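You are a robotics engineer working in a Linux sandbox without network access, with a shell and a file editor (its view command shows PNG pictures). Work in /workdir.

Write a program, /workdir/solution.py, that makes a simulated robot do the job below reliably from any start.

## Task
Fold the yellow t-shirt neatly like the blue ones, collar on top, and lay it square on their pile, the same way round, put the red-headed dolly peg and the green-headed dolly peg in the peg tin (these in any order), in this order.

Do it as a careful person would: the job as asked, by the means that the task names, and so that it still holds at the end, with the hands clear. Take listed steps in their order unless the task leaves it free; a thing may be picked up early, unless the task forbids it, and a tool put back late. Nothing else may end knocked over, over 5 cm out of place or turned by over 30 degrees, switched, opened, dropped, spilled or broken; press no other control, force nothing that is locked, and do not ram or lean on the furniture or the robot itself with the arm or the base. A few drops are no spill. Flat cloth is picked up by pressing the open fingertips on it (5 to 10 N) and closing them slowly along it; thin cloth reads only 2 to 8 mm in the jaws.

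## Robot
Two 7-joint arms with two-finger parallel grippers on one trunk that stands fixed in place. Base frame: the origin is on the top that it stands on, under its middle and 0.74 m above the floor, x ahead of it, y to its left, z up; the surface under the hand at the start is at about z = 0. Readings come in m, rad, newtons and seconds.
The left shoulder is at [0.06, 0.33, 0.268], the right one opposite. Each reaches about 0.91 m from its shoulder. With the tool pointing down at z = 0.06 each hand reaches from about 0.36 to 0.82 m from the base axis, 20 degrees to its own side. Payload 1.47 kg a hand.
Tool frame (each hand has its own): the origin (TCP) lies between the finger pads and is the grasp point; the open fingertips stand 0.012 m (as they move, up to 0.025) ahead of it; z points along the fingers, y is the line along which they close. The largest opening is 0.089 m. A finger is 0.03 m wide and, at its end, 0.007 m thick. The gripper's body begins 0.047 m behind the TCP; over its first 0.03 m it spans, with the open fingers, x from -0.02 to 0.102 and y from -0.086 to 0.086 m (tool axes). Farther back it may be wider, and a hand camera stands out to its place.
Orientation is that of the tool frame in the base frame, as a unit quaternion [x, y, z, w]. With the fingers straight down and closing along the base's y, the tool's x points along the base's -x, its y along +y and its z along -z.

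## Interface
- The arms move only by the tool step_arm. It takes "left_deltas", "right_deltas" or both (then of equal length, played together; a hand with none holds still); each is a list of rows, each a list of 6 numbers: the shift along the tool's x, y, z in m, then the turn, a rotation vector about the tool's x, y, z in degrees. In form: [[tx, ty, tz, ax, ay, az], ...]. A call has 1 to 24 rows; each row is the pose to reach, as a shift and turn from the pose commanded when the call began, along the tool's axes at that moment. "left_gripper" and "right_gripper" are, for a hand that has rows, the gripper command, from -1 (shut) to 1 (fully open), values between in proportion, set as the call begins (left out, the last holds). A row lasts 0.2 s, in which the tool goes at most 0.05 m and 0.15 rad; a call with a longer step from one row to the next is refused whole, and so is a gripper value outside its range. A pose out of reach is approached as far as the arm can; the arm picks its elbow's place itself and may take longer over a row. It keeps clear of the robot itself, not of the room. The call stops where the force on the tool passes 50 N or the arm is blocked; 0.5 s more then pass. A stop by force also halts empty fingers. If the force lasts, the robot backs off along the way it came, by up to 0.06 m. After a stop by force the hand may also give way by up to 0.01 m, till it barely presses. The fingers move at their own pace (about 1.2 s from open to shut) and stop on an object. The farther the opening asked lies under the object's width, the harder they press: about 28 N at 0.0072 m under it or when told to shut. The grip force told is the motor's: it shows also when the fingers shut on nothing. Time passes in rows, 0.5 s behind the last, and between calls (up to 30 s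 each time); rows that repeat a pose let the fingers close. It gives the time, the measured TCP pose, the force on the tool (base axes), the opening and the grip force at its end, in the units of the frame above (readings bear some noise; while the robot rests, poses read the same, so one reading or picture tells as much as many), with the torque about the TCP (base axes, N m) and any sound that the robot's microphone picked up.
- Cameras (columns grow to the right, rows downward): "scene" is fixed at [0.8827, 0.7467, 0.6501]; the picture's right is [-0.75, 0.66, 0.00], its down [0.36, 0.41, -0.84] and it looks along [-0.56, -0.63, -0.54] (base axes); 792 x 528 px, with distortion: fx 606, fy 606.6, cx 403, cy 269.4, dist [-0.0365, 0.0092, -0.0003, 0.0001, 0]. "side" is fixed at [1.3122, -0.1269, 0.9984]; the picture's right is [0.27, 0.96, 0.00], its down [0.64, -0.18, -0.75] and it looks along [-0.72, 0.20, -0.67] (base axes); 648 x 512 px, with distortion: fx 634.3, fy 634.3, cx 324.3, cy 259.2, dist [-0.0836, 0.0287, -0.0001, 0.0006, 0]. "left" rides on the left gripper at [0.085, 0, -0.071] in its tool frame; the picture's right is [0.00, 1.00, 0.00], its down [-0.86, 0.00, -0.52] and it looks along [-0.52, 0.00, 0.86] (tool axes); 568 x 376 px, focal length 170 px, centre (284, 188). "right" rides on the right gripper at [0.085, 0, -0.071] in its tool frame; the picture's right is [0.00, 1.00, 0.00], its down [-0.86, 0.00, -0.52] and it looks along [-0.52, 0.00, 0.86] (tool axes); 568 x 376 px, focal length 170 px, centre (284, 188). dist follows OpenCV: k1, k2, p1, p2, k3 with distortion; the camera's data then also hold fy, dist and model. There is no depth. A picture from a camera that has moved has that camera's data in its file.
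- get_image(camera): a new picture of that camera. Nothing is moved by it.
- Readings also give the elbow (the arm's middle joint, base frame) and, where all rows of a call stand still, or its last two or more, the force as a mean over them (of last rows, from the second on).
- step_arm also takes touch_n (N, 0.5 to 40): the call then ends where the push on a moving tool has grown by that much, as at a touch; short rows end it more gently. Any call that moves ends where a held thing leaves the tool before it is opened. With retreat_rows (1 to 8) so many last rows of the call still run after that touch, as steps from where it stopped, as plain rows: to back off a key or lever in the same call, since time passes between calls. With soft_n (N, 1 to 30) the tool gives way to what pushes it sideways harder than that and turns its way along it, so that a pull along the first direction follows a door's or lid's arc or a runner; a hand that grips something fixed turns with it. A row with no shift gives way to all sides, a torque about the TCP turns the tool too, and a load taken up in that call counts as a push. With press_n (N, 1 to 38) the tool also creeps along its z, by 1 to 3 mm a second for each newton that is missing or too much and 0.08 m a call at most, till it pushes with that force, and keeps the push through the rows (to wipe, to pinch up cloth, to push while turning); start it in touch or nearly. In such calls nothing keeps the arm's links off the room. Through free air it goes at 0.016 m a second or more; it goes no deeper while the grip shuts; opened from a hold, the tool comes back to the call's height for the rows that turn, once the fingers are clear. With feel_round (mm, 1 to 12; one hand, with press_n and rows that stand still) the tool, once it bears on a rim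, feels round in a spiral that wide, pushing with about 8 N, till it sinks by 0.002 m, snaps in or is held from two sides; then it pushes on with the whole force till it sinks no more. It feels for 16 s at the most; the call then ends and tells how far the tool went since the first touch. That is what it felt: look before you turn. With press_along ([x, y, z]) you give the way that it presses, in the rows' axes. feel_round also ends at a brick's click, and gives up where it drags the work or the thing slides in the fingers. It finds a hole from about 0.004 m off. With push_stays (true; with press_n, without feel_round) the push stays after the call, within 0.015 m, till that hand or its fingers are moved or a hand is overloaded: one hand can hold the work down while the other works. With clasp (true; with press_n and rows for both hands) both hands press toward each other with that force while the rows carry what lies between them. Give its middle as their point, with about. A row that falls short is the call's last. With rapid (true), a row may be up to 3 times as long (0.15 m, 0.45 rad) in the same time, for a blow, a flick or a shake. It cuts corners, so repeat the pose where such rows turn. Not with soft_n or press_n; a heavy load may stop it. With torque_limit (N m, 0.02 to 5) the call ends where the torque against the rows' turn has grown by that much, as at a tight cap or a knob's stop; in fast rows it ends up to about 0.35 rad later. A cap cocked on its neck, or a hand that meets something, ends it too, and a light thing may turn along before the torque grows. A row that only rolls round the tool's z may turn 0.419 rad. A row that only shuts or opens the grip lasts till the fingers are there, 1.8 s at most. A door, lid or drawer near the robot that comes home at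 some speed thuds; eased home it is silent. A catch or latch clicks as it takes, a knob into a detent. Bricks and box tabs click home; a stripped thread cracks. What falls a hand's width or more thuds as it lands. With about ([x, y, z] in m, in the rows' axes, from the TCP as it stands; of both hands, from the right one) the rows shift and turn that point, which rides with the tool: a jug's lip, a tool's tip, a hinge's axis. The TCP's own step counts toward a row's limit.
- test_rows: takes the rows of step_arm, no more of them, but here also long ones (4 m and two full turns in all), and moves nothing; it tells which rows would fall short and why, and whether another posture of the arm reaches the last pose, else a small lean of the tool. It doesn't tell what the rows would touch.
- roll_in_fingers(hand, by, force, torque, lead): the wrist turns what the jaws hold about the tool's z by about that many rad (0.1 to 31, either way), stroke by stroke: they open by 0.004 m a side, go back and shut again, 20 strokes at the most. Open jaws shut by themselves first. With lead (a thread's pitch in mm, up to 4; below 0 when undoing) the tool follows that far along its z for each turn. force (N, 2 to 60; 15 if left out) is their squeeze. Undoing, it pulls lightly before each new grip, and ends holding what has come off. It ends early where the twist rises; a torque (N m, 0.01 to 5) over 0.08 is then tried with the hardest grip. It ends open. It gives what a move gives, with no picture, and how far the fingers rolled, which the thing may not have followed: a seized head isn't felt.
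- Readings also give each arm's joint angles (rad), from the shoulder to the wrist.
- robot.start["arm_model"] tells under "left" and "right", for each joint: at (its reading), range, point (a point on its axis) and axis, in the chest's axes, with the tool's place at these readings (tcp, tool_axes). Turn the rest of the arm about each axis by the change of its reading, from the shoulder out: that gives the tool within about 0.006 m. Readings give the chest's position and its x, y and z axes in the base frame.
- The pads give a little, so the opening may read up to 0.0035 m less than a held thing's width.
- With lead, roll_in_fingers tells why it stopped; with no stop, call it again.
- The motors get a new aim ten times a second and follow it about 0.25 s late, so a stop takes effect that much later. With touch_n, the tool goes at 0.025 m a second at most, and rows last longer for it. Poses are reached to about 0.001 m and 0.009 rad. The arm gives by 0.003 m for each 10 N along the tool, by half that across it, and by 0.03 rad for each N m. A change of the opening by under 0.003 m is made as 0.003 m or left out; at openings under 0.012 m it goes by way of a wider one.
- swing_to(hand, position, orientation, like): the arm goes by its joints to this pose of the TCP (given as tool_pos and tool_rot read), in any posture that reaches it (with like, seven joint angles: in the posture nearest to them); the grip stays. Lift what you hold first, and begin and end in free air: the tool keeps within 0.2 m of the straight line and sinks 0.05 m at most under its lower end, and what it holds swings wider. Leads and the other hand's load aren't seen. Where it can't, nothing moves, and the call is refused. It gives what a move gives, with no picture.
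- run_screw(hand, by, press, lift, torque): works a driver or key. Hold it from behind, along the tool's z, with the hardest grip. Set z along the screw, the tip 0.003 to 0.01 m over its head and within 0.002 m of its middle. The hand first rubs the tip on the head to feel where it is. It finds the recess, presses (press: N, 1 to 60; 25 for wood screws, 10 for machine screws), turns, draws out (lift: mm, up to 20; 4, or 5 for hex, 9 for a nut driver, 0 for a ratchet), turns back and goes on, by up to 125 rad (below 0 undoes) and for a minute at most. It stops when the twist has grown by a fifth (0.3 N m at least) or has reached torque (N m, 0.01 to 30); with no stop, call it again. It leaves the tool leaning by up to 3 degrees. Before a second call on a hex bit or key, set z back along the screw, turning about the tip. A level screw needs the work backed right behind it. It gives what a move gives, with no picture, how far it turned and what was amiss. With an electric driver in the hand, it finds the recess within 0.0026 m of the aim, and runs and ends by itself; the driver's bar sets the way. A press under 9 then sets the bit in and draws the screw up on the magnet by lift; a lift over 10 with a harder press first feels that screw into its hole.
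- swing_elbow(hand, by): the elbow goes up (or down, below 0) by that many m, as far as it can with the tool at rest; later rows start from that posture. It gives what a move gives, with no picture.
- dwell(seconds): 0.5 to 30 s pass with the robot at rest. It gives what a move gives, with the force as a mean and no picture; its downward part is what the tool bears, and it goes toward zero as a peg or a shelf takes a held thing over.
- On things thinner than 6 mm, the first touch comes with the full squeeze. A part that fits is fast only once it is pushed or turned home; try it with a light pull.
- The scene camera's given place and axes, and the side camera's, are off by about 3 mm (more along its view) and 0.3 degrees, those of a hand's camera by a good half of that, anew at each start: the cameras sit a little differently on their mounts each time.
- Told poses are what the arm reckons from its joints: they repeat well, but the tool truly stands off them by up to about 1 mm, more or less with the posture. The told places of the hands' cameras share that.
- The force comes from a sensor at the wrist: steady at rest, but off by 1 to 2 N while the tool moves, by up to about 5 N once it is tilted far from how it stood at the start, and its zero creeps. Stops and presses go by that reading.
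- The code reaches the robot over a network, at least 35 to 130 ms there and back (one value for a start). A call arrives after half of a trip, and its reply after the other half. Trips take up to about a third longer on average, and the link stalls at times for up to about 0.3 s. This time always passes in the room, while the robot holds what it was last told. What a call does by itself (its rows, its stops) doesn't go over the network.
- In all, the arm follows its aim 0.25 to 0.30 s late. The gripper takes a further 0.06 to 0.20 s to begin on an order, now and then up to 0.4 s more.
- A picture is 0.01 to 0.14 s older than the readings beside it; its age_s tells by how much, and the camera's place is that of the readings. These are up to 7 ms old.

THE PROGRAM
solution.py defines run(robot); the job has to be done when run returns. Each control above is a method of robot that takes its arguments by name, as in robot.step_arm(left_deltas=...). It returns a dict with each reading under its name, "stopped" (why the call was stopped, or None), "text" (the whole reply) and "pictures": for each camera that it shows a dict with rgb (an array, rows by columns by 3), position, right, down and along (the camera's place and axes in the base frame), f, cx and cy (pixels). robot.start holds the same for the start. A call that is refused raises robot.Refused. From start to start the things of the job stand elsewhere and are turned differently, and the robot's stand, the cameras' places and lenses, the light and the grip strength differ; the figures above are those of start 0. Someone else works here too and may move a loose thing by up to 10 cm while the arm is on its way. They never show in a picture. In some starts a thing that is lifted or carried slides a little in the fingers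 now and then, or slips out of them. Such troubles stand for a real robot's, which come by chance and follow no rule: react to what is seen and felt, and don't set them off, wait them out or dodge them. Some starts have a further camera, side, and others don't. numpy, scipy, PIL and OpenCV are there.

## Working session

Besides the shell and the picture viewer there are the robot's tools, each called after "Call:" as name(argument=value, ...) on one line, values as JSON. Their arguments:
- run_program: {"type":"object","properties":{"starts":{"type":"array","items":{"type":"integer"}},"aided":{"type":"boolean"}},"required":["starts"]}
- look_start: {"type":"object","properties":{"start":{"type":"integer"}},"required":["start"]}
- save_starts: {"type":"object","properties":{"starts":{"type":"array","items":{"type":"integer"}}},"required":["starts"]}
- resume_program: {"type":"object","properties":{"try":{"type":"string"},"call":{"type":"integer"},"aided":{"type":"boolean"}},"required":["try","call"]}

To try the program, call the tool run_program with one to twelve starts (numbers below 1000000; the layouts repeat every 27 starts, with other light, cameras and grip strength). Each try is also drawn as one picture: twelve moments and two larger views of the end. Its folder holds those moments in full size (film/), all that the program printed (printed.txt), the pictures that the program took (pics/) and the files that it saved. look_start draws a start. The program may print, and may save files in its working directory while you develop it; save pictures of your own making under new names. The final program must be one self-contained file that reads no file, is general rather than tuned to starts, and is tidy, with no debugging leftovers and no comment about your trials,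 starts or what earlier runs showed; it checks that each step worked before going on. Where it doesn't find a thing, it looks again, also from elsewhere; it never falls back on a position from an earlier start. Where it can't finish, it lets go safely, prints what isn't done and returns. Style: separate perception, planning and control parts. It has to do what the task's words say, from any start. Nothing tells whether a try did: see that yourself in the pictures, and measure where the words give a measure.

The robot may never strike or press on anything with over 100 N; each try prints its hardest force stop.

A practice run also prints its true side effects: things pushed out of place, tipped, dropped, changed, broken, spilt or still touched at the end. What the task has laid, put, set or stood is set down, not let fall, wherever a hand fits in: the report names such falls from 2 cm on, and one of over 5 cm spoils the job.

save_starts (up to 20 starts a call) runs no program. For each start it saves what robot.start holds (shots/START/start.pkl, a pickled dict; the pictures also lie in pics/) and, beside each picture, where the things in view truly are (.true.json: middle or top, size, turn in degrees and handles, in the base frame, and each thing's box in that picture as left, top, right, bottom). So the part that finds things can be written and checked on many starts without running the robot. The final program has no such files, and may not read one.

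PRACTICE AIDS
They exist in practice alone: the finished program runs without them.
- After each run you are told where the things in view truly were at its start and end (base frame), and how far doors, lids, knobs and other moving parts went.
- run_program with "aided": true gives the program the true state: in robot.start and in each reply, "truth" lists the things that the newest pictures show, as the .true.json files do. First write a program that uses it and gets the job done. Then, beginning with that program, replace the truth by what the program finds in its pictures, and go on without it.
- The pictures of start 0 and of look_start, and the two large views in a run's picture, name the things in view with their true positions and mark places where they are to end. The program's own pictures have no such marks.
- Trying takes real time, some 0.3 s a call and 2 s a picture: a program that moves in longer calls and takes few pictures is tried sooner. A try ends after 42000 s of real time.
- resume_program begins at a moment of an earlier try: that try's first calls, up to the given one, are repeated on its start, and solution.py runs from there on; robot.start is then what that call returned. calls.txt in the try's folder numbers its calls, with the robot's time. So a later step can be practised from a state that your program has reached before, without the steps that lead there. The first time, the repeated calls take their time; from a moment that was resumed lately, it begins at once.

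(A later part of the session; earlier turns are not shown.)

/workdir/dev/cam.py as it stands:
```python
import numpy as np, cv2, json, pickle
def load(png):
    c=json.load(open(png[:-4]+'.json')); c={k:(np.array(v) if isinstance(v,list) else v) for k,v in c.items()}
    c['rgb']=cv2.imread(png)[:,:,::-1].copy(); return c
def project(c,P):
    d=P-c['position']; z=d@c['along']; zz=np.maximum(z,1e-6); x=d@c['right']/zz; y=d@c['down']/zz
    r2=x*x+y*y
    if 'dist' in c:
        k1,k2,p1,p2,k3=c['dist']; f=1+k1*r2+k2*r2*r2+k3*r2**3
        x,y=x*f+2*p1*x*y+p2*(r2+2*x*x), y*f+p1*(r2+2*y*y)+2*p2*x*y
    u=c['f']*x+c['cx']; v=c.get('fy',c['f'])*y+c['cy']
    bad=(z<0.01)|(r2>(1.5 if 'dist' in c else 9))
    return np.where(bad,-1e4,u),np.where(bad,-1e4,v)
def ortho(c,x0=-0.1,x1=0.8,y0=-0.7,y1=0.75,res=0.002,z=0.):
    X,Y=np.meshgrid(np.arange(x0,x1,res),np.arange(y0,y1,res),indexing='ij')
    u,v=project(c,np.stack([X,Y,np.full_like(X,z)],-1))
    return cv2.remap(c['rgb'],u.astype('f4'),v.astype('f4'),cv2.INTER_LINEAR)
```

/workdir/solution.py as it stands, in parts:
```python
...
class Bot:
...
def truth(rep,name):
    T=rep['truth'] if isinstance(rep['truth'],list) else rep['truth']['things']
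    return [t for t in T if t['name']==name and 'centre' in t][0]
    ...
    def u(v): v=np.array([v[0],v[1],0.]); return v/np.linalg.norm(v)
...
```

View /workdir/tmp/a.png

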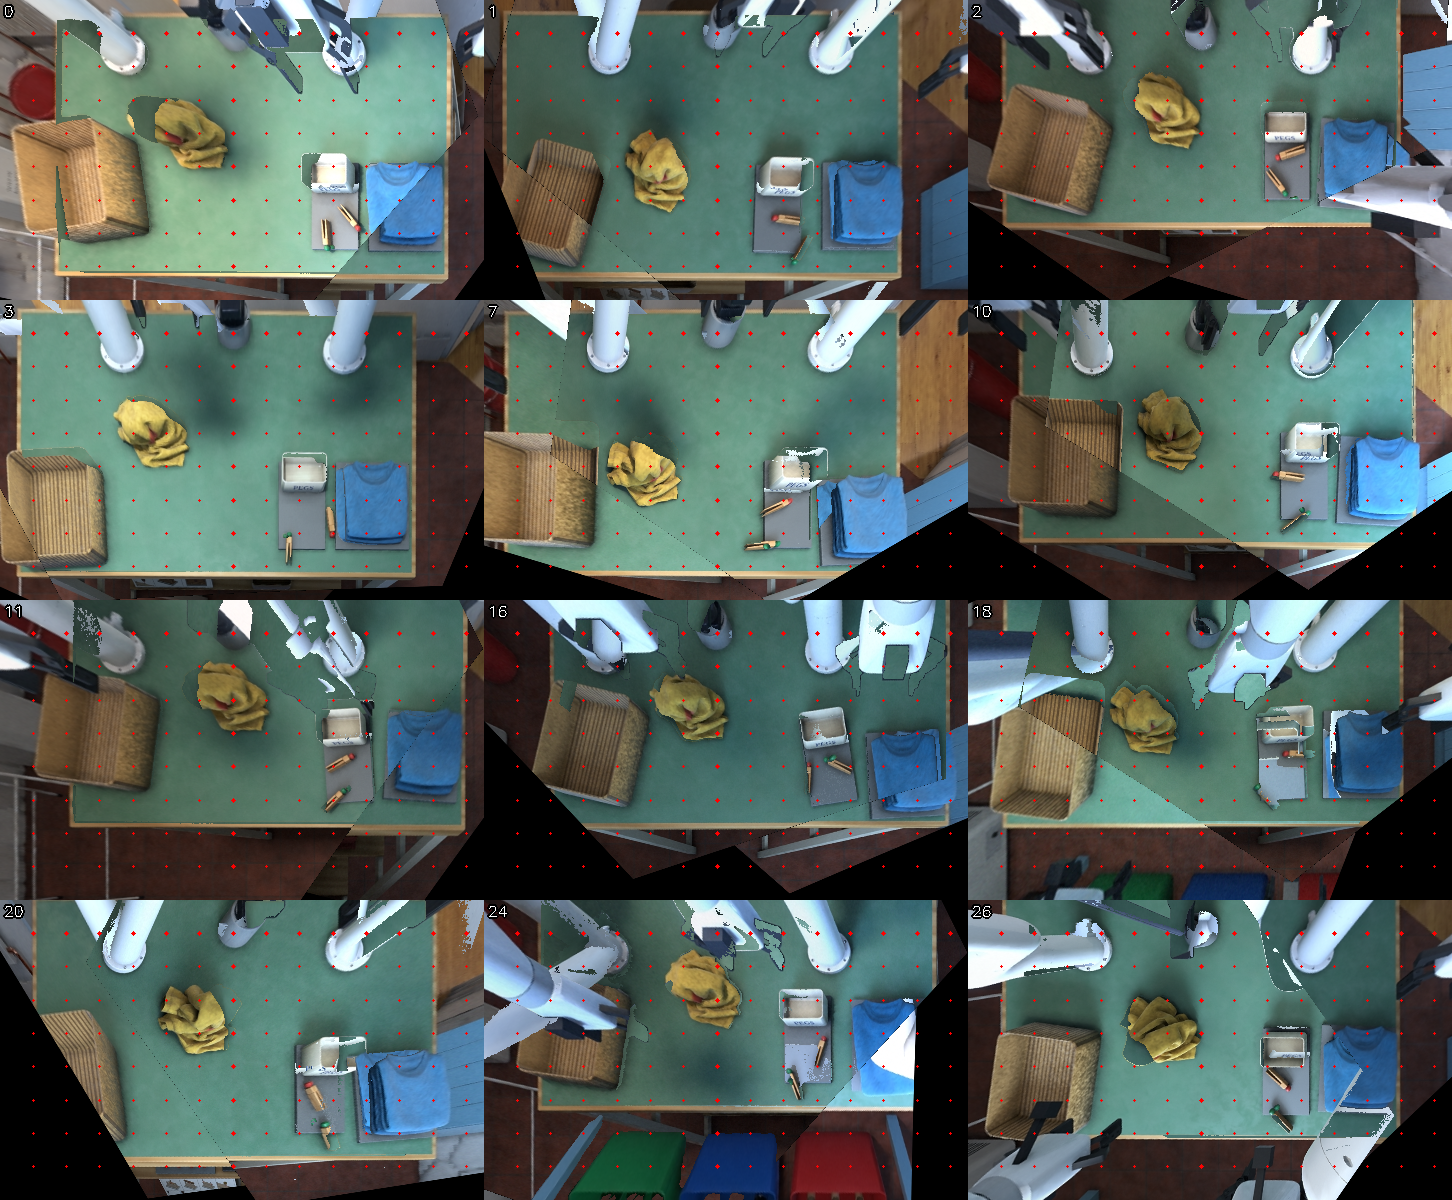

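```bash
cd /workdir; cat > dev/base.py <<'E'
import numpy as np, cv2, time, pickle, json
from scipy.spatial.transform import Rotation as Rot

DOWN = np.diag([-1., 1., -1.])
SH = {'left': np.array([0.06, 0.33]), 'right': np.array([0.06, -0.33])}
HANDS=('left','right')
LOG = open('log.txt', 'w')
def say(*a): print(*a, file=LOG, flush=True)
def unit(v): v=np.asarray(v,float); return v/np.linalg.norm(v)
def ang(v): return float(np.degrees(np.arctan2(v[1],v[0])))
def dirn(a): return np.array([np.cos(np.radians(a)),np.sin(np.radians(a))])
def P(xy, z, yaw, lean=(0,0)): return np.array([xy[0],xy[1],z,yaw,lean[0],lean[1]],float)
def rot_of(q): return (Rot.from_rotvec([q[5],-q[4],0],degrees=True)*Rot.from_euler('z',q[3],degrees=True)).as_matrix()@DOWN
def wrap(h,q):
    q=np.array(q,float); b=ang(q[:2]-SH[h]); q[3]=b+(q[3]-b)%360; return q
def opening(w): return float(np.clip(2*w/0.089-1,-1,1))

class Bot:
    def __init__(s, robot):
        s.r = robot; s.last = robot.start; s.n = 0; s.t0=time.time()
    def pose(s, h):
        return np.array(s.last[h+'_tool_pos']), Rot.from_quat(s.last[h+'_tool_rot']).as_matrix()
    def q(s,h):
        p,R=s.pose(h); z=R[:,2]; n=np.hypot(z[0],z[1])
        lean=z[:2]/max(n,1e-9)*np.degrees(np.arctan2(n,-z[2]))
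        R2=Rot.from_rotvec([lean[1],-lean[0],0],degrees=True).as_matrix().T@R@DOWN
        yaw=ang(R2[:,0]); j7=np.degrees(s.last[h+'_joint angles'][6])*(1 if h=='left' else -1)
        guess=ang(p[:2]-SH[h])+180+j7
        yaw+=360*round((guess-yaw)/360)
        return np.r_[p,yaw,lean]
    def log(s, tag):
        l=s.last
        say(f"[{time.time()-s.t0:.0f}s t={l['t']:.1f} c{s.n}] {tag}", *[f"{h[0]}:{np.round(l[h+'_tool_pos'],3)} F{np.round(l[h+'_contact_force'],1)} w{l[h+'_width']*1000:.1f}" for h in HANDS], (l['stopped'] or '')[:60])
    def rows(s, h, Q):
        p0,R0 = s.pose(h)
        return [list(map(float,np.r_[R0.T@(q[:3]-p0), np.degrees(Rot.from_matrix(R0.T@rot_of(q)).as_rotvec())])) for q in Q]
    def plan(s, goals, step=0.045, turn=0.14):
        ways={h:[s.q(h)]+[wrap(h,q) for q in (g if isinstance(g,list) else [g])] for h,g in goals.items()}
        paths={h:[] for h in ways}
        for k in range(len(next(iter(ways.values())))-1):
            n=1
            st=step[k] if isinstance(step,list) else step
            for w in ways.values():
                d=w[k+1]-w[k]
                n=max(n,int(np.ceil(np.linalg.norm(d[:3])/st)),int(np.ceil(np.radians(np.linalg.norm(d[3:])*(1.2 if np.linalg.norm(d[4:])>5 and abs(d[3])>5 else 1))/turn)))
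            for h,w in ways.items(): paths[h]+=[w[k]+(w[k+1]-w[k])*i/n for i in range(1,n+1)]
        return paths
    def play(s, paths, grip=None, tag='play', **kw):
        n = len(next(iter(paths.values())))
        for i in range(0,n,24):
            a = {h+'_deltas': s.rows(h,Q[i:i+24]) for h,Q in paths.items()}
            for h in paths:
                g = grip.get(h) if isinstance(grip,dict) else grip
                if g is not None: a[h+'_gripper']=opening(g)
            s.last = s.r.step_arm(**a, **kw); s.n+=1; s.log(tag)
            if s.last['stopped']: break
            if 'press_n' not in kw and max(np.linalg.norm(s.pose(h)[0]-Q[min(i+23,n-1)][:3]) for h,Q in paths.items())>0.008:
                say('   SHORT:',[t for t in s.last['text'].split('\n') if not t.startswith(('left_','right_','chest','t:'))], s.last['left_joint angles'], s.last['right_joint angles']); 
        return s.last
    def go(s, goals, step=0.045, grip=None, hold=0, tag='go', **kw):
        if kw.get('rapid'): paths=s.plan(goals,step,0.4)
        else: paths=s.plan(goals,step)
        for h in paths: paths[h]+=[paths[h][-1]]*hold
        return s.play(paths,grip,tag,**kw)
    def still(s, hands, n=1, grip=None, tag='still', **kw):
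        return s.play({h:[s.q(h)]*n for h in hands},grip,tag,**kw)
    def shot(s, cam, tag=''):
        if cam not in s.r.start['pictures'] and cam=='side' and not getattr(s,'side',False): cam='scene'
        r = s.r.get_image(camera=cam); s.n+=1
        s.rep=r
        t=things(r).get('yellow t-shirt')
        if t: s.shirt=t
        say(f'   c{s.n} shot {cam} {tag}',{k:t[k] for k in ('own_corners','neck','lies_open','top_z')} if t else '')
        return r['pictures'][cam]
def things(rep):
    T=rep.get('truth',[]); T=T if isinstance(T,list) else T['things']
    out={}
    for t in T:
        if 'centre' in t and (t['name'] not in out or t['centre'][2]>out[t['name']]['centre'][2]): out[t['name']]=t
    return out
E
cat > dev/e3.py <<'E'
def run(robot):
    b=Bot(robot)
    b.go({'left':P((0.4,0.3),0.3,160),'right':P((0.4,-0.2),0.3,200)},step=0.1,rapid=True)
    say(b.last['text'])
    def test(goals):
        paths=b.plan(goals,step=10,turn=1.0)
        try: r=robot.test_rows(**{h+'_deltas':b.rows(h,Q) for h,Q in paths.items()})
        except robot.Refused as e: return 'REFUSED '+str(e)
        return r
    r=test({'right':P((0.2,-0.25),0.03,200)}); say(r)
    r=test({'right':P((0.4,-0.1),0.03,200)}); say(r)
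    def T(name,g):
        r=test(g); say(name, r if isinstance(r,str) else r['text'].replace('\n',' | '))
    for x in (0.08,0.14,0.2,0.26):
        for y in (-0.3,-0.22,-0.14,-0.06,0.04):
            T(('R',x,y),{'right':[P((x+0.1,y),0.2,200),P((x,y),0.03,200)]})
    for x in (0.08,0.14):
        T(('high',x),{'right':P((x,-0.15),0.45,200),'left':P((x,0.11),0.45,160)})
    for d in (0.22,0.19,0.16,0.13,0.10):
        T(('pair180',d),{'right':P((0.45,-d/2),0.03,180),'left':P((0.45,d/2),0.03,180)})
        T(('pair90',d),{'right':P((0.45,-d/2),0.03,90+20),'left':P((0.45,d/2),0.03,270-20)})
        T(('pair90in',d),{'right':P((0.45,-d/2),0.03,270),'left':P((0.45,d/2),0.03,90)})
    for ys,yh in ((-0.26,-0.18),(-0.1,-0.13),(0.0,-0.08),(0.05,-0.08)):
        for xs in (0.2,0.28):
            T(('side',xs,ys,yh),{'right':[P((xs,ys),0.2,180),P((xs,ys),0.03,180)],'left':[P((xs+0.27,yh+0.1),0.2,180),P((xs+0.27,yh),0.03,180)]})
E
cat dev/base.py dev/e3.py > solution.py
```

```text
(no output)
```

Call:
run_program(starts=[3])

```text
start 3: the program ran to its end; ended at 5 s after 48 calls; force stops 0; side effects: none; picture: runs/005_start3/film.png
truly, at the start (base frame, m): yellow t-shirt middle [0.316, -0.238, 0.032], its own corners (two of the hem, then the upper outer ends) [[0.298, -0.161, 0.001], [0.318, -0.23, 0.001], [0.226, -0.304, 0.001], [0.383, -0.171, 0.001]], the middle of its top edge [0.307, -0.325, 0.005], 21% lying open; red-headed dolly peg middle [0.571, 0.29, 0.008], turned 6.0 degrees; peg tin top [0.442, 0.205, 0.012], turned 90.0 degrees; green-headed dolly peg middle [0.651, 0.165, 0.016], turned 178.0 degrees; peg tin middle [0.442, 0.205, 0.031], turned 90.0 degrees; peg board middle [0.52, 0.205, 0.004], turned 90.0 degrees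; folded blue t-shirt middle [0.519, 0.41, 0.039], turned 91.0 degrees; folded blue t-shirt middle [0.52, 0.418, 0.018], turned 89.0 degrees; linen board middle [0.52, 0.415, 0.004], turned 90.0 degrees
truly, at the end (base frame, m): yellow t-shirt middle [0.316, -0.238, 0.032], its own corners (two of the hem, then the upper outer ends) [[0.298, -0.161, 0.001], [0.318, -0.23, 0.001], [0.226, -0.304, 0.001], [0.383, -0.171, 0.001]], the middle of its top edge [0.307, -0.325, 0.005], 21% lying open; red-headed dolly peg middle [0.571, 0.29, 0.008], turned 6.0 degrees; peg tin top [0.442, 0.205, 0.012], turned 90.0 degrees; green-headed dolly peg middle [0.651, 0.165, 0.016], turned 178.0 degrees; peg tin middle [0.442, 0.205, 0.031], turned 90.0 degrees; folded blue t-shirt middle [0.519, 0.41, 0.039], turned 91.0 degrees; folded blue t-shirt middle [0.52, 0.418, 0.018], turned 89.0 degrees; peg board middle [0.52, 0.205, 0.004], turned 90.0 degrees; linen board middle [0.52, 0.415, 0.004], turned 90.0 degrees; ironing basket middle [0.56, -0.489, 0.04], turned -177.0 degrees
```

```bash
cd /workdir; d=$(ls -d runs/* | tail -1); ls $d; cut -c1-420 $d/log.txt
```

```text
calls.txt
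film
film.png
log.txt
pics
printed.txt
solution.py
[5s t=2.1 c1] go l:[0.4 0.3 0.3] F[0.2 0.2 0.4] w88.7 r:[ 0.4 -0.2  0.3] F[ 0.  -0.2  0.1] w88.7 
t: 2.1
left_tool_pos: [0.3999, 0.3, 0.3003]
left_tool_rot: [0.985, -0.172, 0.002, 0.0]
left_contact_force: [0.2, 0.2, 0.4]
left_wrist_torque: [-0.03, 0.01, -0.01]
left_width: 0.0887
left_gripper_force: 0.0
left_joint angles: [0.347, -0.485, -0.209, 2.281, -0.098, 1.333, -0.162]
left_elbow: [-0.022, 0.371, 0.551]
right_tool_pos: [0.3998, -0.1999, 0.3004]
right_tool_rot: [0.985, 0.173, 0.0, 0.002]
right_contact_force: [0.0, -0.2, 0.1]
right_wrist_torque: [0.02, 0.0, 0.01]
right_width: 0.0887
right_gripper_force: 0.1
right_joint angles: [0.304, -0.391, 0.054, 2.218, 0.017, 1.314, 0.002]
right_elbow: [-0.001, -0.3458, 0.559]
left joints allow a turn about the tool's z of: [4.189, -3.491]
right joints allow a turn about the tool's z of: [4.189, -4.363]
chest position: [-0.0001, -0.0001, 0.2678]
chest axes: [[1.0, 0.0, 0.0], [0.0, 1.0, 0.0], [0.0, 0.0, 1.0]]
{'stopped': None, 'text': 'right hand would fall short: row 1 (row 1: joint 4 at its end (1 is at the shoulder); short by 0.02 m and 0.0 rad; another posture of the arm reaches the last pose)', 'right hand would fall short': 'row 1 (row 1: joint 4 at its end (1 is at the shoulder); short by 0.02 m and 0.0 rad; another posture of the arm reaches the last pose)', 'pictures': {}}
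{'stopped': None, 'text': 'every row is in reach', 'every row is in reach': '', 'pictures': {}}
('R', 0.08, -0.3) right hand would fall short: row 2 (row 2: the arm would meet the robot's body; short by 0.197 m and 0.0 rad; no clear posture reaches the last pose from here)
('R', 0.08, -0.22) right hand would fall short: row 2 (row 2: joint 2, 4 at its end (1 is at the shoulder); short by 0.096 m and 0.0 rad; no clear posture reaches the last pose from here)
('R', 0.08, -0.14) every row is in reach
('R', 0.08, -0.06) right hand would fall short: row 2 (row 2: the arm would meet the robot's body; short by 0.008 m and 0.0 rad; no clear posture reaches the last pose from here)
('R', 0.08, 0.04) every row is in reach
('R', 0.14, -0.3) right hand would fall short: row 2 (row 2: joint 2, 4 at its end (1 is at the shoulder); short by 0.094 m and 0.0 rad; no clear posture reaches the last pose from here)
('R', 0.14, -0.22) right hand would fall short: row 2 (row 2: joint 2, 4 at its end (1 is at the shoulder); short by 0.058 m and 0.0 rad; another posture of the arm reaches the last pose)
('R', 0.14, -0.14) every row is in reach
('R', 0.14, -0.06) every row is in reach
('R', 0.14, 0.04) every row is in reach
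('R', 0.2, -0.3) right hand would fall short: row 2 (row 2: joint 4 at its end (1 is at the shoulder); short by 0.043 m and 0.0 rad; another posture of the arm reaches the last pose)
('R', 0.2, -0.22) every row is in reach
('R', 0.2, -0.14) every row is in reach
('R', 0.2, -0.06) every row is in reach
('R', 0.2, 0.04) every row is in reach
('R', 0.26, -0.3) every row is in reach
('R', 0.26, -0.22) every row is in reach
('R', 0.26, -0.14) every row is in reach
('R', 0.26, -0.06) every row is in reach
('R', 0.26, 0.04) every row is in reach
('high', 0.08) every row is in reach
('high', 0.14) every row is in reach
('pair180', 0.22) every row is in reach
('pair90', 0.22) every row is in reach
('pair90in', 0.22) every row is in reach
('pair180', 0.19) every row is in reach
('pair90', 0.19) every row is in reach
('pair90in', 0.19) every row is in reach
('pair180', 0.16) every row is in reach
('pair90', 0.16) every row is in reach
('pair90in', 0.16) every row is in reach
('pair180', 0.13) every row is in reach
('pair90', 0.13) every row is in reach
('pair90in', 0.13) every row is in reach
('pair180', 0.1) every row is in reach
('pair90', 0.1) every row is in reach
('pair90in', 0.1) every row is in reach
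('side', 0.2, -0.26, -0.18) right hand would fall short: row 2 (row 2: joint 2, 4 at its end (1 is at the shoulder); short by 0.043 m and 0.0 rad; another posture of the arm reaches the last pose)
('side', 0.28, -0.26, -0.18) every row is in reach
('side', 0.2, -0.1, -0.13) every row is in reach
('side', 0.28, -0.1, -0.13) every row is in reach
('side', 0.2, 0.0, -0.08) every row is in reach
('side', 0.28, 0.0, -0.08) every row is in reach
('side', 0.2, 0.05, -0.08) every row is in reach
('side', 0.28, 0.05, -0.08) every row is in reach
```

```bash
cd /workdir
cat > dev/variants.py <<'E'
import sys,json,glob,pickle
def table(starts):
    out={}
    for s in starts:
        p=pickle.load(open(f'/workdir/shots/{s%27}/start.pkl','rb'))
        t=[t for f in glob.glob(f'/workdir/shots/{s%27}/pics/*.true.json') for t in json.load(open(f))['things'] if t['name']=='yellow t-shirt'][0]
        out[s]=t['centre'][:2]+t['neck'][:2]
    return out
if __name__=='__main__':
    print('LAYOUTS=',table(range(27)))
    print('''def layout_of(robot):
    t=things(robot.start)['yellow t-shirt']; v=np.r_[t['centre'][:2],t['neck'][:2]]
    return min(LAYOUTS,key=lambda k:np.linalg.norm(v-LAYOUTS[k]))''')
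E
python3 dev/variants.py > dev/layouts.py
cat > dev/e4.py <<'E'
def pinch(b,goals,w,force=7,pre=None):
    up={h:q+[0,0,0.035,0,0,0] for h,q in goals.items()}
    if pre: b.go({h:pre[h]+[goals[h]] for h in goals},grip=w,tag='approach')
    else: b.go({h:[up[h],goals[h]] for h in goals},grip=w,tag='approach')
    b.still(list(goals),3,press_n=force,tag='press')
    b.still(list(goals),1,grip=0,press_n=force,tag='close')
def look(b,yc,tag):
    b.go({'right':P((0.27,yc),0.36,180,(15,0)),'left':P((0.35,yc+0.33),0.3,180)},grip=0.089,step=0.1,rapid=True,tag='look')
    b.shot('right',tag); b.shot('scene',tag)
def run(robot):
    b=Bot(robot); L=layout_of(robot); T=things(robot.start); y=T['yellow t-shirt']; b.side='side' in robot.start['pictures']
    V={0:('a','hemx',.04,'t'),1:('a','hemx',.03,'r'),3:('a','hemy',.04,'t'),7:('a','collar',.03,'t'),11:('a','hemx',.04,'r'),12:('a','shoulder',.03,'t'),
       16:('a','collar',.04,'r'),18:('b','hemx',.04,'t'),20:('b','hemy',.04,'r'),23:('a','shoulder',.04,'r'),24:('a','hemx',.05,'t'),26:('a','hemy',.03,'r')}[L]
    say('layout',L,V)
    yc=max(T['peg board']['centre'][1]-0.31,-0.09)
    A=np.array(y['own_corners'][2][:2]);B=np.array(y['own_corners'][3][:2]); cen=np.array(y['centre'][:2])
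    da,db=unit(A-cen),unit(B-cen)
    yawA=ang(da)-90; yawB=ang(db)+(180 if V[3]=='t' else 90)
    gA=A-0.02*da+0.008*dirn(ang(da)+90); gB=B-0.015*db
    b.go({'left':P(gB+0.08*db,0.2,yawB),'right':P(gA+0.0*da,0.2,yawA)},grip=0.04,step=0.1,rapid=True)
    pinch(b,{'left':P(gB,0.031,yawB),'right':P(gA,0.031,yawA)},0.04,pre={'left':[P(gB+0.05*db,0.045,yawB)],'right':[P(gA+0.005*da,0.06,yawA)]})
    yl=270 if V[3]=='t' else 180
    x0=0.42 if V[0]=='a' else 0.3
    b.go({'left':[P(gB+0.02*db,0.17,yawB),P((x0,yc+0.17),0.36,yl)],'right':[P(gA+[0.01,0],0.17,yawA),P((x0,yc-0.17),0.36,180)]},tag='lift')
    b.go({'left':P((x0,yc+0.24),0.36,yl),'right':P((x0,yc-0.24),0.36,180)},step=0.01,touch_n=2.0,tag='stretch')
    b.shot('scene','hang')
    yL,yR=b.q('left')[1]-0.004,b.q('right')[1]+0.004
    if V[0]=='a': W=[(0.58,0.33,15,0),(0.53,0.27,10,0),(0.33,0.10,0,0),(0.24,0.07,0,0.02)]
    else: W=[(0.2,0.33,0,0),(0.23,0.27,0,0),(0.42,0.11,0,0),(0.48,0.09,0,0.03)]
    b.go({'left':[P((x,yL-i),z,yl,(l,0)) for x,z,l,i in W],'right':[P((x,yR+i),z,180,(l,0)) for x,z,l,i in W]},tag='lay')
    up=[0,0,0.12,0,0,0]
    b.play({h:[b.q(h)]*3+[b.q(h)+np.array(up)*k/3 for k in (1,2,3)] for h in HANDS},grip=0.04,tag='release')
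    look(b,yc,'S1')
    y=b.shirt; C=np.array(y['own_corners'])[:,:2]; N=np.array(y['neck'][:2]); w=V[2]
    if V[1].startswith('hem'):
        Hr,Hl=sorted(C[:2],key=lambda p:p[1]); e=unit(Hl-Hr); out=np.array([e[1],-e[0]])
        if out@((Hl+Hr)/2-N)<0: out=-out
        if V[1]=='hemx':
            gl=Hl-0.017*e-(w/2)*out; gr=Hr+0.017*e-(w/2)*out; yl=ang(e)+180; yr=ang(e); Yl,Yr=270,90
        else:
            gl=Hl-(w/2)*e-0.017*out; gr=Hr+(w/2)*e-0.017*out; yl=yr=ang(e)+90; Yl=Yr=180
        if V[1]=='hemx': yl,yr,Yl,Yr=yr,yl,90,270
        b.go({'left':P(gl,0.12,yl),'right':P(gr,0.12,yr)},grip=w,step=0.1,rapid=True)
        pinch(b,{'left':P(gl,0.031,yl),'right':P(gr,0.031,yr)},w)
        b.shot('left','held');b.shot('right','held')
        d=np.linalg.norm(gl-gr)/2; m=(gl+gr)/2
        xl=m[0]-0.12 if V[0]=='a' else m[0]
        b.go({'left':[P((xl,yc+d),0.3,Yl),P((0.25,yc+d),0.45,Yl)],'right':[P((xl,yc-d),0.3,Yr),P((0.25,yc-d),0.45,Yr)]},tag='lift')
        b.go({'left':P((0.25,yc+0.17),0.45,Yl),'right':P((0.25,yc-0.17),0.45,Yr)},step=0.01,touch_n=1.5,tag='stretch')
        b.shot('scene','hang2')
        yL,yR=b.q('left')[1]-0.004,b.q('right')[1]+0.004
        W=[(0.10,0.43),(0.14,0.38),(0.44,0.09),(0.51,0.035)]
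        b.go({'left':[P((x,yL),z,Yl) for x,z in W],'right':[P((x,yR),z,Yr) for x,z in W]},tag='lay')
        b.play({h:[b.q(h)]*3+[b.q(h)+np.array(up)*k/3 for k in (1,2,3)] for h in HANDS},grip=w,tag='release')
    elif V[1]=='collar':
        g=N-[w/2+0.008,0]
        b.go({'right':P(g,0.12,270)},grip=w,step=0.1,rapid=True)
        pinch(b,{'right':P(g,0.034,270)},w,force=5)
        b.shot('right','held')
        xc=(C[2,0]+C[3,0])/2; r=g[0]-xc
        b.go({'right':[P((xc+r*np.cos(a),g[1]),0.035+0.7*r*np.sin(a),270) for a in np.radians([45,90,135,180])]},step=0.03,tag='flip')
        b.shot('scene','flip')
        b.play({h:[b.q(h)]*3+[b.q(h)+np.array(up)*k/3 for k in (1,2,3)] for h in ['right']},grip=w,tag='release')
    else:
        gl=N+[-w/2-0.018,0.095]; gr=N+[-w/2-0.018,-0.095]
        b.go({'left':P(gl,0.12,250),'right':P(gr,0.12,110)},grip=w,step=0.1,rapid=True)
        pinch(b,{'left':P(gl,0.034,250),'right':P(gr,0.034,110)},w,force=5)
        b.shot('left','held');b.shot('right','held')
        b.go({'left':P((0.42,yc+0.1),0.44,250),'right':P((0.42,yc-0.1),0.44,110)},tag='lift')
        b.shot('scene','hang2')
        W=[(0.56,0.42,20),(0.52,0.36,15),(0.24,0.09,0),(0.16,0.035,0)]
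        b.go({'left':[P((x,yc+0.1),z,250,(l,0)) for x,z,l in W],'right':[P((x,yc-0.1),z,110,(l,0)) for x,z,l in W]},tag='lay')
        b.play({h:[b.q(h)]*3+[b.q(h)+np.array(up)*k/3 for k in (1,2,3)] for h in HANDS},grip=w,tag='release')
    look(b,yc,'S2')
E
cat > dev/mock.py <<'E'
"""Kinematic stand-in for dry runs: checks row limits, crude reach and arm clearance."""
import numpy as np, pickle, json, glob, sys, os, copy
from scipy.spatial.transform import Rotation as Rot
class Refused(Exception): pass
SH={'left':np.array([0.06,0.33,0.268]),'right':np.array([0.06,-0.33,0.268])}
def skeleton(h,p,R):
    z=R[:,2]; w7=p-0.247*z; d=w7-SH[h]; rad=d-(d@z)*z; rad/=np.linalg.norm(rad)
    hor=np.r_[d[:2],0]; hor/=np.linalg.norm(hor)
    rad=hor-(hor@z)*z; rad/=np.linalg.norm(rad)
    W=w7-0.076*rad; d=W-SH[h]; D=np.linalg.norm(d); a,b=0.2977,0.3512
    x=np.clip((a*a-b*b+D*D)/(2*D),-a,a); u=d/D; up=np.array([0,0,1.])-u[2]*u; up/=np.linalg.norm(up)
    E=SH[h]+x*u+np.sqrt(a*a-x*x)*up
    S=[(E+(W-E)*t,0.055) for t in np.linspace(0,1,7)]+[(w7,0.05),(p-0.2*z,0.045),(p-0.16*z,0.045)]
    S+=[(p+R@v,r) for v,r in (([0,0.03,-0.11],0.04),([0,-0.03,-0.11],0.04),([0,0.045,-0.06],0.02),([0,-0.045,-0.06],0.02),([0.085,0,-0.075],0.025),([-0.045,0,-0.11],0.02),([0,0,0],0.022))]
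    return S,D
class Mock:
    Refused=Refused
    def __init__(s,n,truth=None):
        s.start=pickle.load(open(f'/workdir/shots/{n}/start.pkl','rb'))
        s.start['truth']=[t for f in glob.glob(f'/workdir/shots/{n}/pics/*.true.json') for t in json.load(open(f))['things']]
        s.st={k:v for k,v in s.start.items()}; s.truth=truth; s.calls=0; s.shots=0
    def step_arm(s,**a):
        s.calls+=1; st=dict(s.st); st['pictures']={}; st['stopped']=None; st['text']=''
        H=[h for h in SH if h+'_deltas' in a]; n=len(a[H[0]+'_deltas']); assert 1<=n<=24 and all(len(a[h+'_deltas'])==n for h in H)
        k=3 if a.get('rapid') else 1
        base={h:(np.array(st[h+'_tool_pos']),Rot.from_quat(st[h+'_tool_rot']).as_matrix()) for h in SH}; cur=dict(base); worst=(9,0); bad=set()
        for i in range(n):
            for h in H:
                r=np.array(a[h+'_deltas'][i]); p=base[h][0]+base[h][1]@r[:3]; R=base[h][1]@Rot.from_rotvec(r[3:],degrees=True).as_matrix()
                if np.linalg.norm(p-cur[h][0])>0.05*k+1e-6 or Rot.from_matrix(cur[h][1].T@R).magnitude()>0.15*k+1e-6: raise Refused(f'row {i} too long {np.linalg.norm(p-cur[h][0])} {Rot.from_matrix(cur[h][1].T@R).magnitude()}')
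                bear=lambda p:np.arctan2(p[1]-SH[h][1],p[0]-SH[h][0])
                dy=Rot.from_matrix(R@cur[h][1].T).as_rotvec()[2]-(bear(p)-bear(cur[h][0]))
                J=list(st[h+'_joint angles']); J[6]+=dy*(1 if h=='left' else -1); st[h+'_joint angles']=J
                if abs(J[6])>3.0: bad.add(h+' j7')
                cur[h]=(p,R); D=skeleton(h,p,R)[1]
                if D>0.635: bad.add(f'{h} far')
                if D<0.115: bad.add(f'{h} near')
            A,B=skeleton('left',*cur['left'])[0],skeleton('right',*cur['right'])[0]
            c=min(np.linalg.norm(p-q)-r-t for p,r in A for q,t in B); worst=min(worst,(c,i))
        if worst[0]<0.02 or bad: print(f'  call {s.calls}: clearance {worst[0]:.3f} row {worst[1]}',bad,{h:cur[h][0].round(2) for h in H})
        for h in H:
            st[h+'_tool_pos']=list(cur[h][0]); st[h+'_tool_rot']=list(Rot.from_matrix(cur[h][1]).as_quat())
            if h+'_gripper' in a:
                assert -1<=a[h+'_gripper']<=1; st[h+'_width']=max(0.004,(a[h+'_gripper']+1)/2*0.089)
        st['t']+=0.2*n+0.6; s.st=st; return st
    def get_image(s,camera):
        s.shots+=1; r=dict(s.st); r['pictures']={camera:s.start['pictures'][camera]}
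        r['truth']=s.truth(s) if s.truth else s.start['truth']; return r
    def dwell(s,seconds): return s.st
    def test_rows(s,**a): return {'text':'every row is in reach'}
def flat(xn,xh,yc,xs):
    return [{'name':'yellow t-shirt','centre':[0.3,yc,0],'own_corners':[[xh,yc+0.14,0],[xh,yc-0.14,0],[xs,yc-0.22,0],[xs,yc+0.22,0]],'neck':[xn,yc,0],'lies_open':1,'top_z':0.01}]
def dry(starts,truth,path='/workdir/solution.py'):
    os.makedirs('/workdir/tmp/dry',exist_ok=True); os.chdir('/workdir/tmp/dry')
    for n in starts:
        g={}; exec(compile(open(path).read(),path,'exec'),g); m=Mock(n,truth); print('start',n); g['run'](m); print('  t',round(m.st['t'],1))
E
cat dev/base.py dev/layouts.py dev/e4.py > solution.py; python3 -c "
import sys; sys.path.insert(0,'/workdir/dev')
from mock import *
dry([0,1,3,7,11,12,16,18,20,23,24,26],lambda s:flat(0.36,0.5,-0.04,0.25))"
```

```text
start 0
  t 35.2
start 1
  call 1: clearance 0.075 row 6 {'left far'} {'left': array([ 0.57, -0.13,  0.2 ]), 'right': array([ 0.34, -0.22,  0.2 ])}
  t 35.8
start 3
  call 2: clearance 0.037 row 5 {'right near'} {'left': array([ 0.37, -0.18,  0.03]), 'right': array([ 0.25, -0.3 ,  0.03])}
  call 3: clearance 0.037 row 0 {'right near'} {'left': array([ 0.37, -0.18,  0.03]), 'right': array([ 0.25, -0.3 ,  0.03])}
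  call 4: clearance 0.037 row 0 {'right near'} {'left': array([ 0.37, -0.18,  0.03]), 'right': array([ 0.25, -0.3 ,  0.03])}
  t 34.8
start 7
  t 29.0
start 11
  t 35.4
start 12
  call 15: clearance 0.075 row 0 {'right near'} {'left': array([0.16, 0.01, 0.03]), 'right': array([ 0.16, -0.19,  0.04])}
  call 16: clearance 0.075 row 0 {'right near'} {'left': array([0.16, 0.01, 0.15]), 'right': array([ 0.16, -0.19,  0.16])}
  t 32.6
start 16
  t 29.0
start 18
  call 2: clearance 0.036 row 5 {'right near'} {'left': array([ 0.33, -0.13,  0.03]), 'right': array([ 0.19, -0.23,  0.03])}
  call 3: clearance 0.036 row 0 {'right near'} {'left': array([ 0.33, -0.13,  0.03]), 'right': array([ 0.19, -0.23,  0.03])}
  call 4: clearance 0.036 row 0 {'right near'} {'left': array([ 0.33, -0.13,  0.03]), 'right': array([ 0.19, -0.23,  0.03])}
  call 5: clearance 0.039 row 0 {'right near'} {'left': array([0.3 , 0.09, 0.36]), 'right': array([ 0.3 , -0.25,  0.36])}
  t 35.4
start 20
  t 34.4
start 23
  call 15: clearance 0.075 row 0 {'right near'} {'left': array([0.16, 0.01, 0.04]), 'right': array([ 0.16, -0.19,  0.04])}
  call 16: clearance 0.075 row 0 {'right near'} {'left': array([0.16, 0.01, 0.16]), 'right': array([ 0.16, -0.19,  0.16])}
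  t 33.6
start 24
  call 1: clearance 0.012 row 4 set() {'left': array([0.32, 0.04, 0.2 ]), 'right': array([ 0.1 , -0.07,  0.2 ])}
  call 7: clearance 0.297 row 14 {'left j7'} {'left': array([0.24, 0.17, 0.07]), 'right': array([ 0.24, -0.26,  0.07])}
  call 8: clearance 0.297 row 0 {'left j7'} {'left': array([0.24, 0.17, 0.19]), 'right': array([ 0.24, -0.26,  0.19])}
  t 35.8
start 26
  t 34.6
```

```bash
cd /workdir; python3 - <<'E'
s=open('dev/e4.py').read()
old=s[s.index("    b.go({'left':P(gB+0.08*db"):s.index("    yl=270 if")]
new='''    if L in (18,24):
        b.go({'left':P(gB+0.08*db,0.2,yawB),'right':P((0.3,-0.3),0.25,yawA)},grip=0.04,step=0.1,rapid=True)
        pinch(b,{'left':P(gB,0.031,yawB)},0.04,pre={'left':[P(gB+0.05*db,0.045,yawB)]})
        gB=gB+0.15*db
        b.go({'left':P(gB,0.04,yawB)},step=0.03,tag='drag')
        b.shot('right','dragged'); y=b.shirt
        A=np.array(y['own_corners'][2][:2]); cen=np.array(y['centre'][:2]); da=unit(A-cen); yawA=ang(da)-90; gA=A-0.02*da+0.008*dirn(ang(da)+90)
        pinch(b,{'right':P(gA,0.031,yawA)},0.04)
    else:
'''+''.join('    '+l+'\n' for l in old.splitlines())
s=s.replace(old,new).replace("x0=0.42 if V[0]=='a' else 0.3","x0=0.42 if V[0]=='a' else 0.33")
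s=s.replace("max(T['peg board']['centre'][1]-0.31,-0.09)","max(T['peg board']['centre'][1]-0.31,-0.07) if V[0]=='a' else T['peg board']['centre'][1]-0.31").replace("(0.2,0.33,0,0),(0.23","(0.24,0.33,0,0),(0.26")
open('dev/e4.py','w').write(s)
E
cat dev/base.py dev/layouts.py dev/e4.py > solution.py; python3 -c "
import sys; sys.path.insert(0,'/workdir/dev')
from mock import *
dry([18,20,24],lambda s:flat(0.36,0.5,-0.04,0.25))"
```

```text
start 18
  t 41.0
start 20
  t 34.4
start 24
  call 11: clearance 0.297 row 14 {'left j7'} {'left': array([0.24, 0.17, 0.07]), 'right': array([ 0.24, -0.26,  0.07])}
  call 12: clearance 0.297 row 0 {'left j7'} {'left': array([0.24, 0.17, 0.19]), 'right': array([ 0.24, -0.26,  0.19])}
  t 41.6
```

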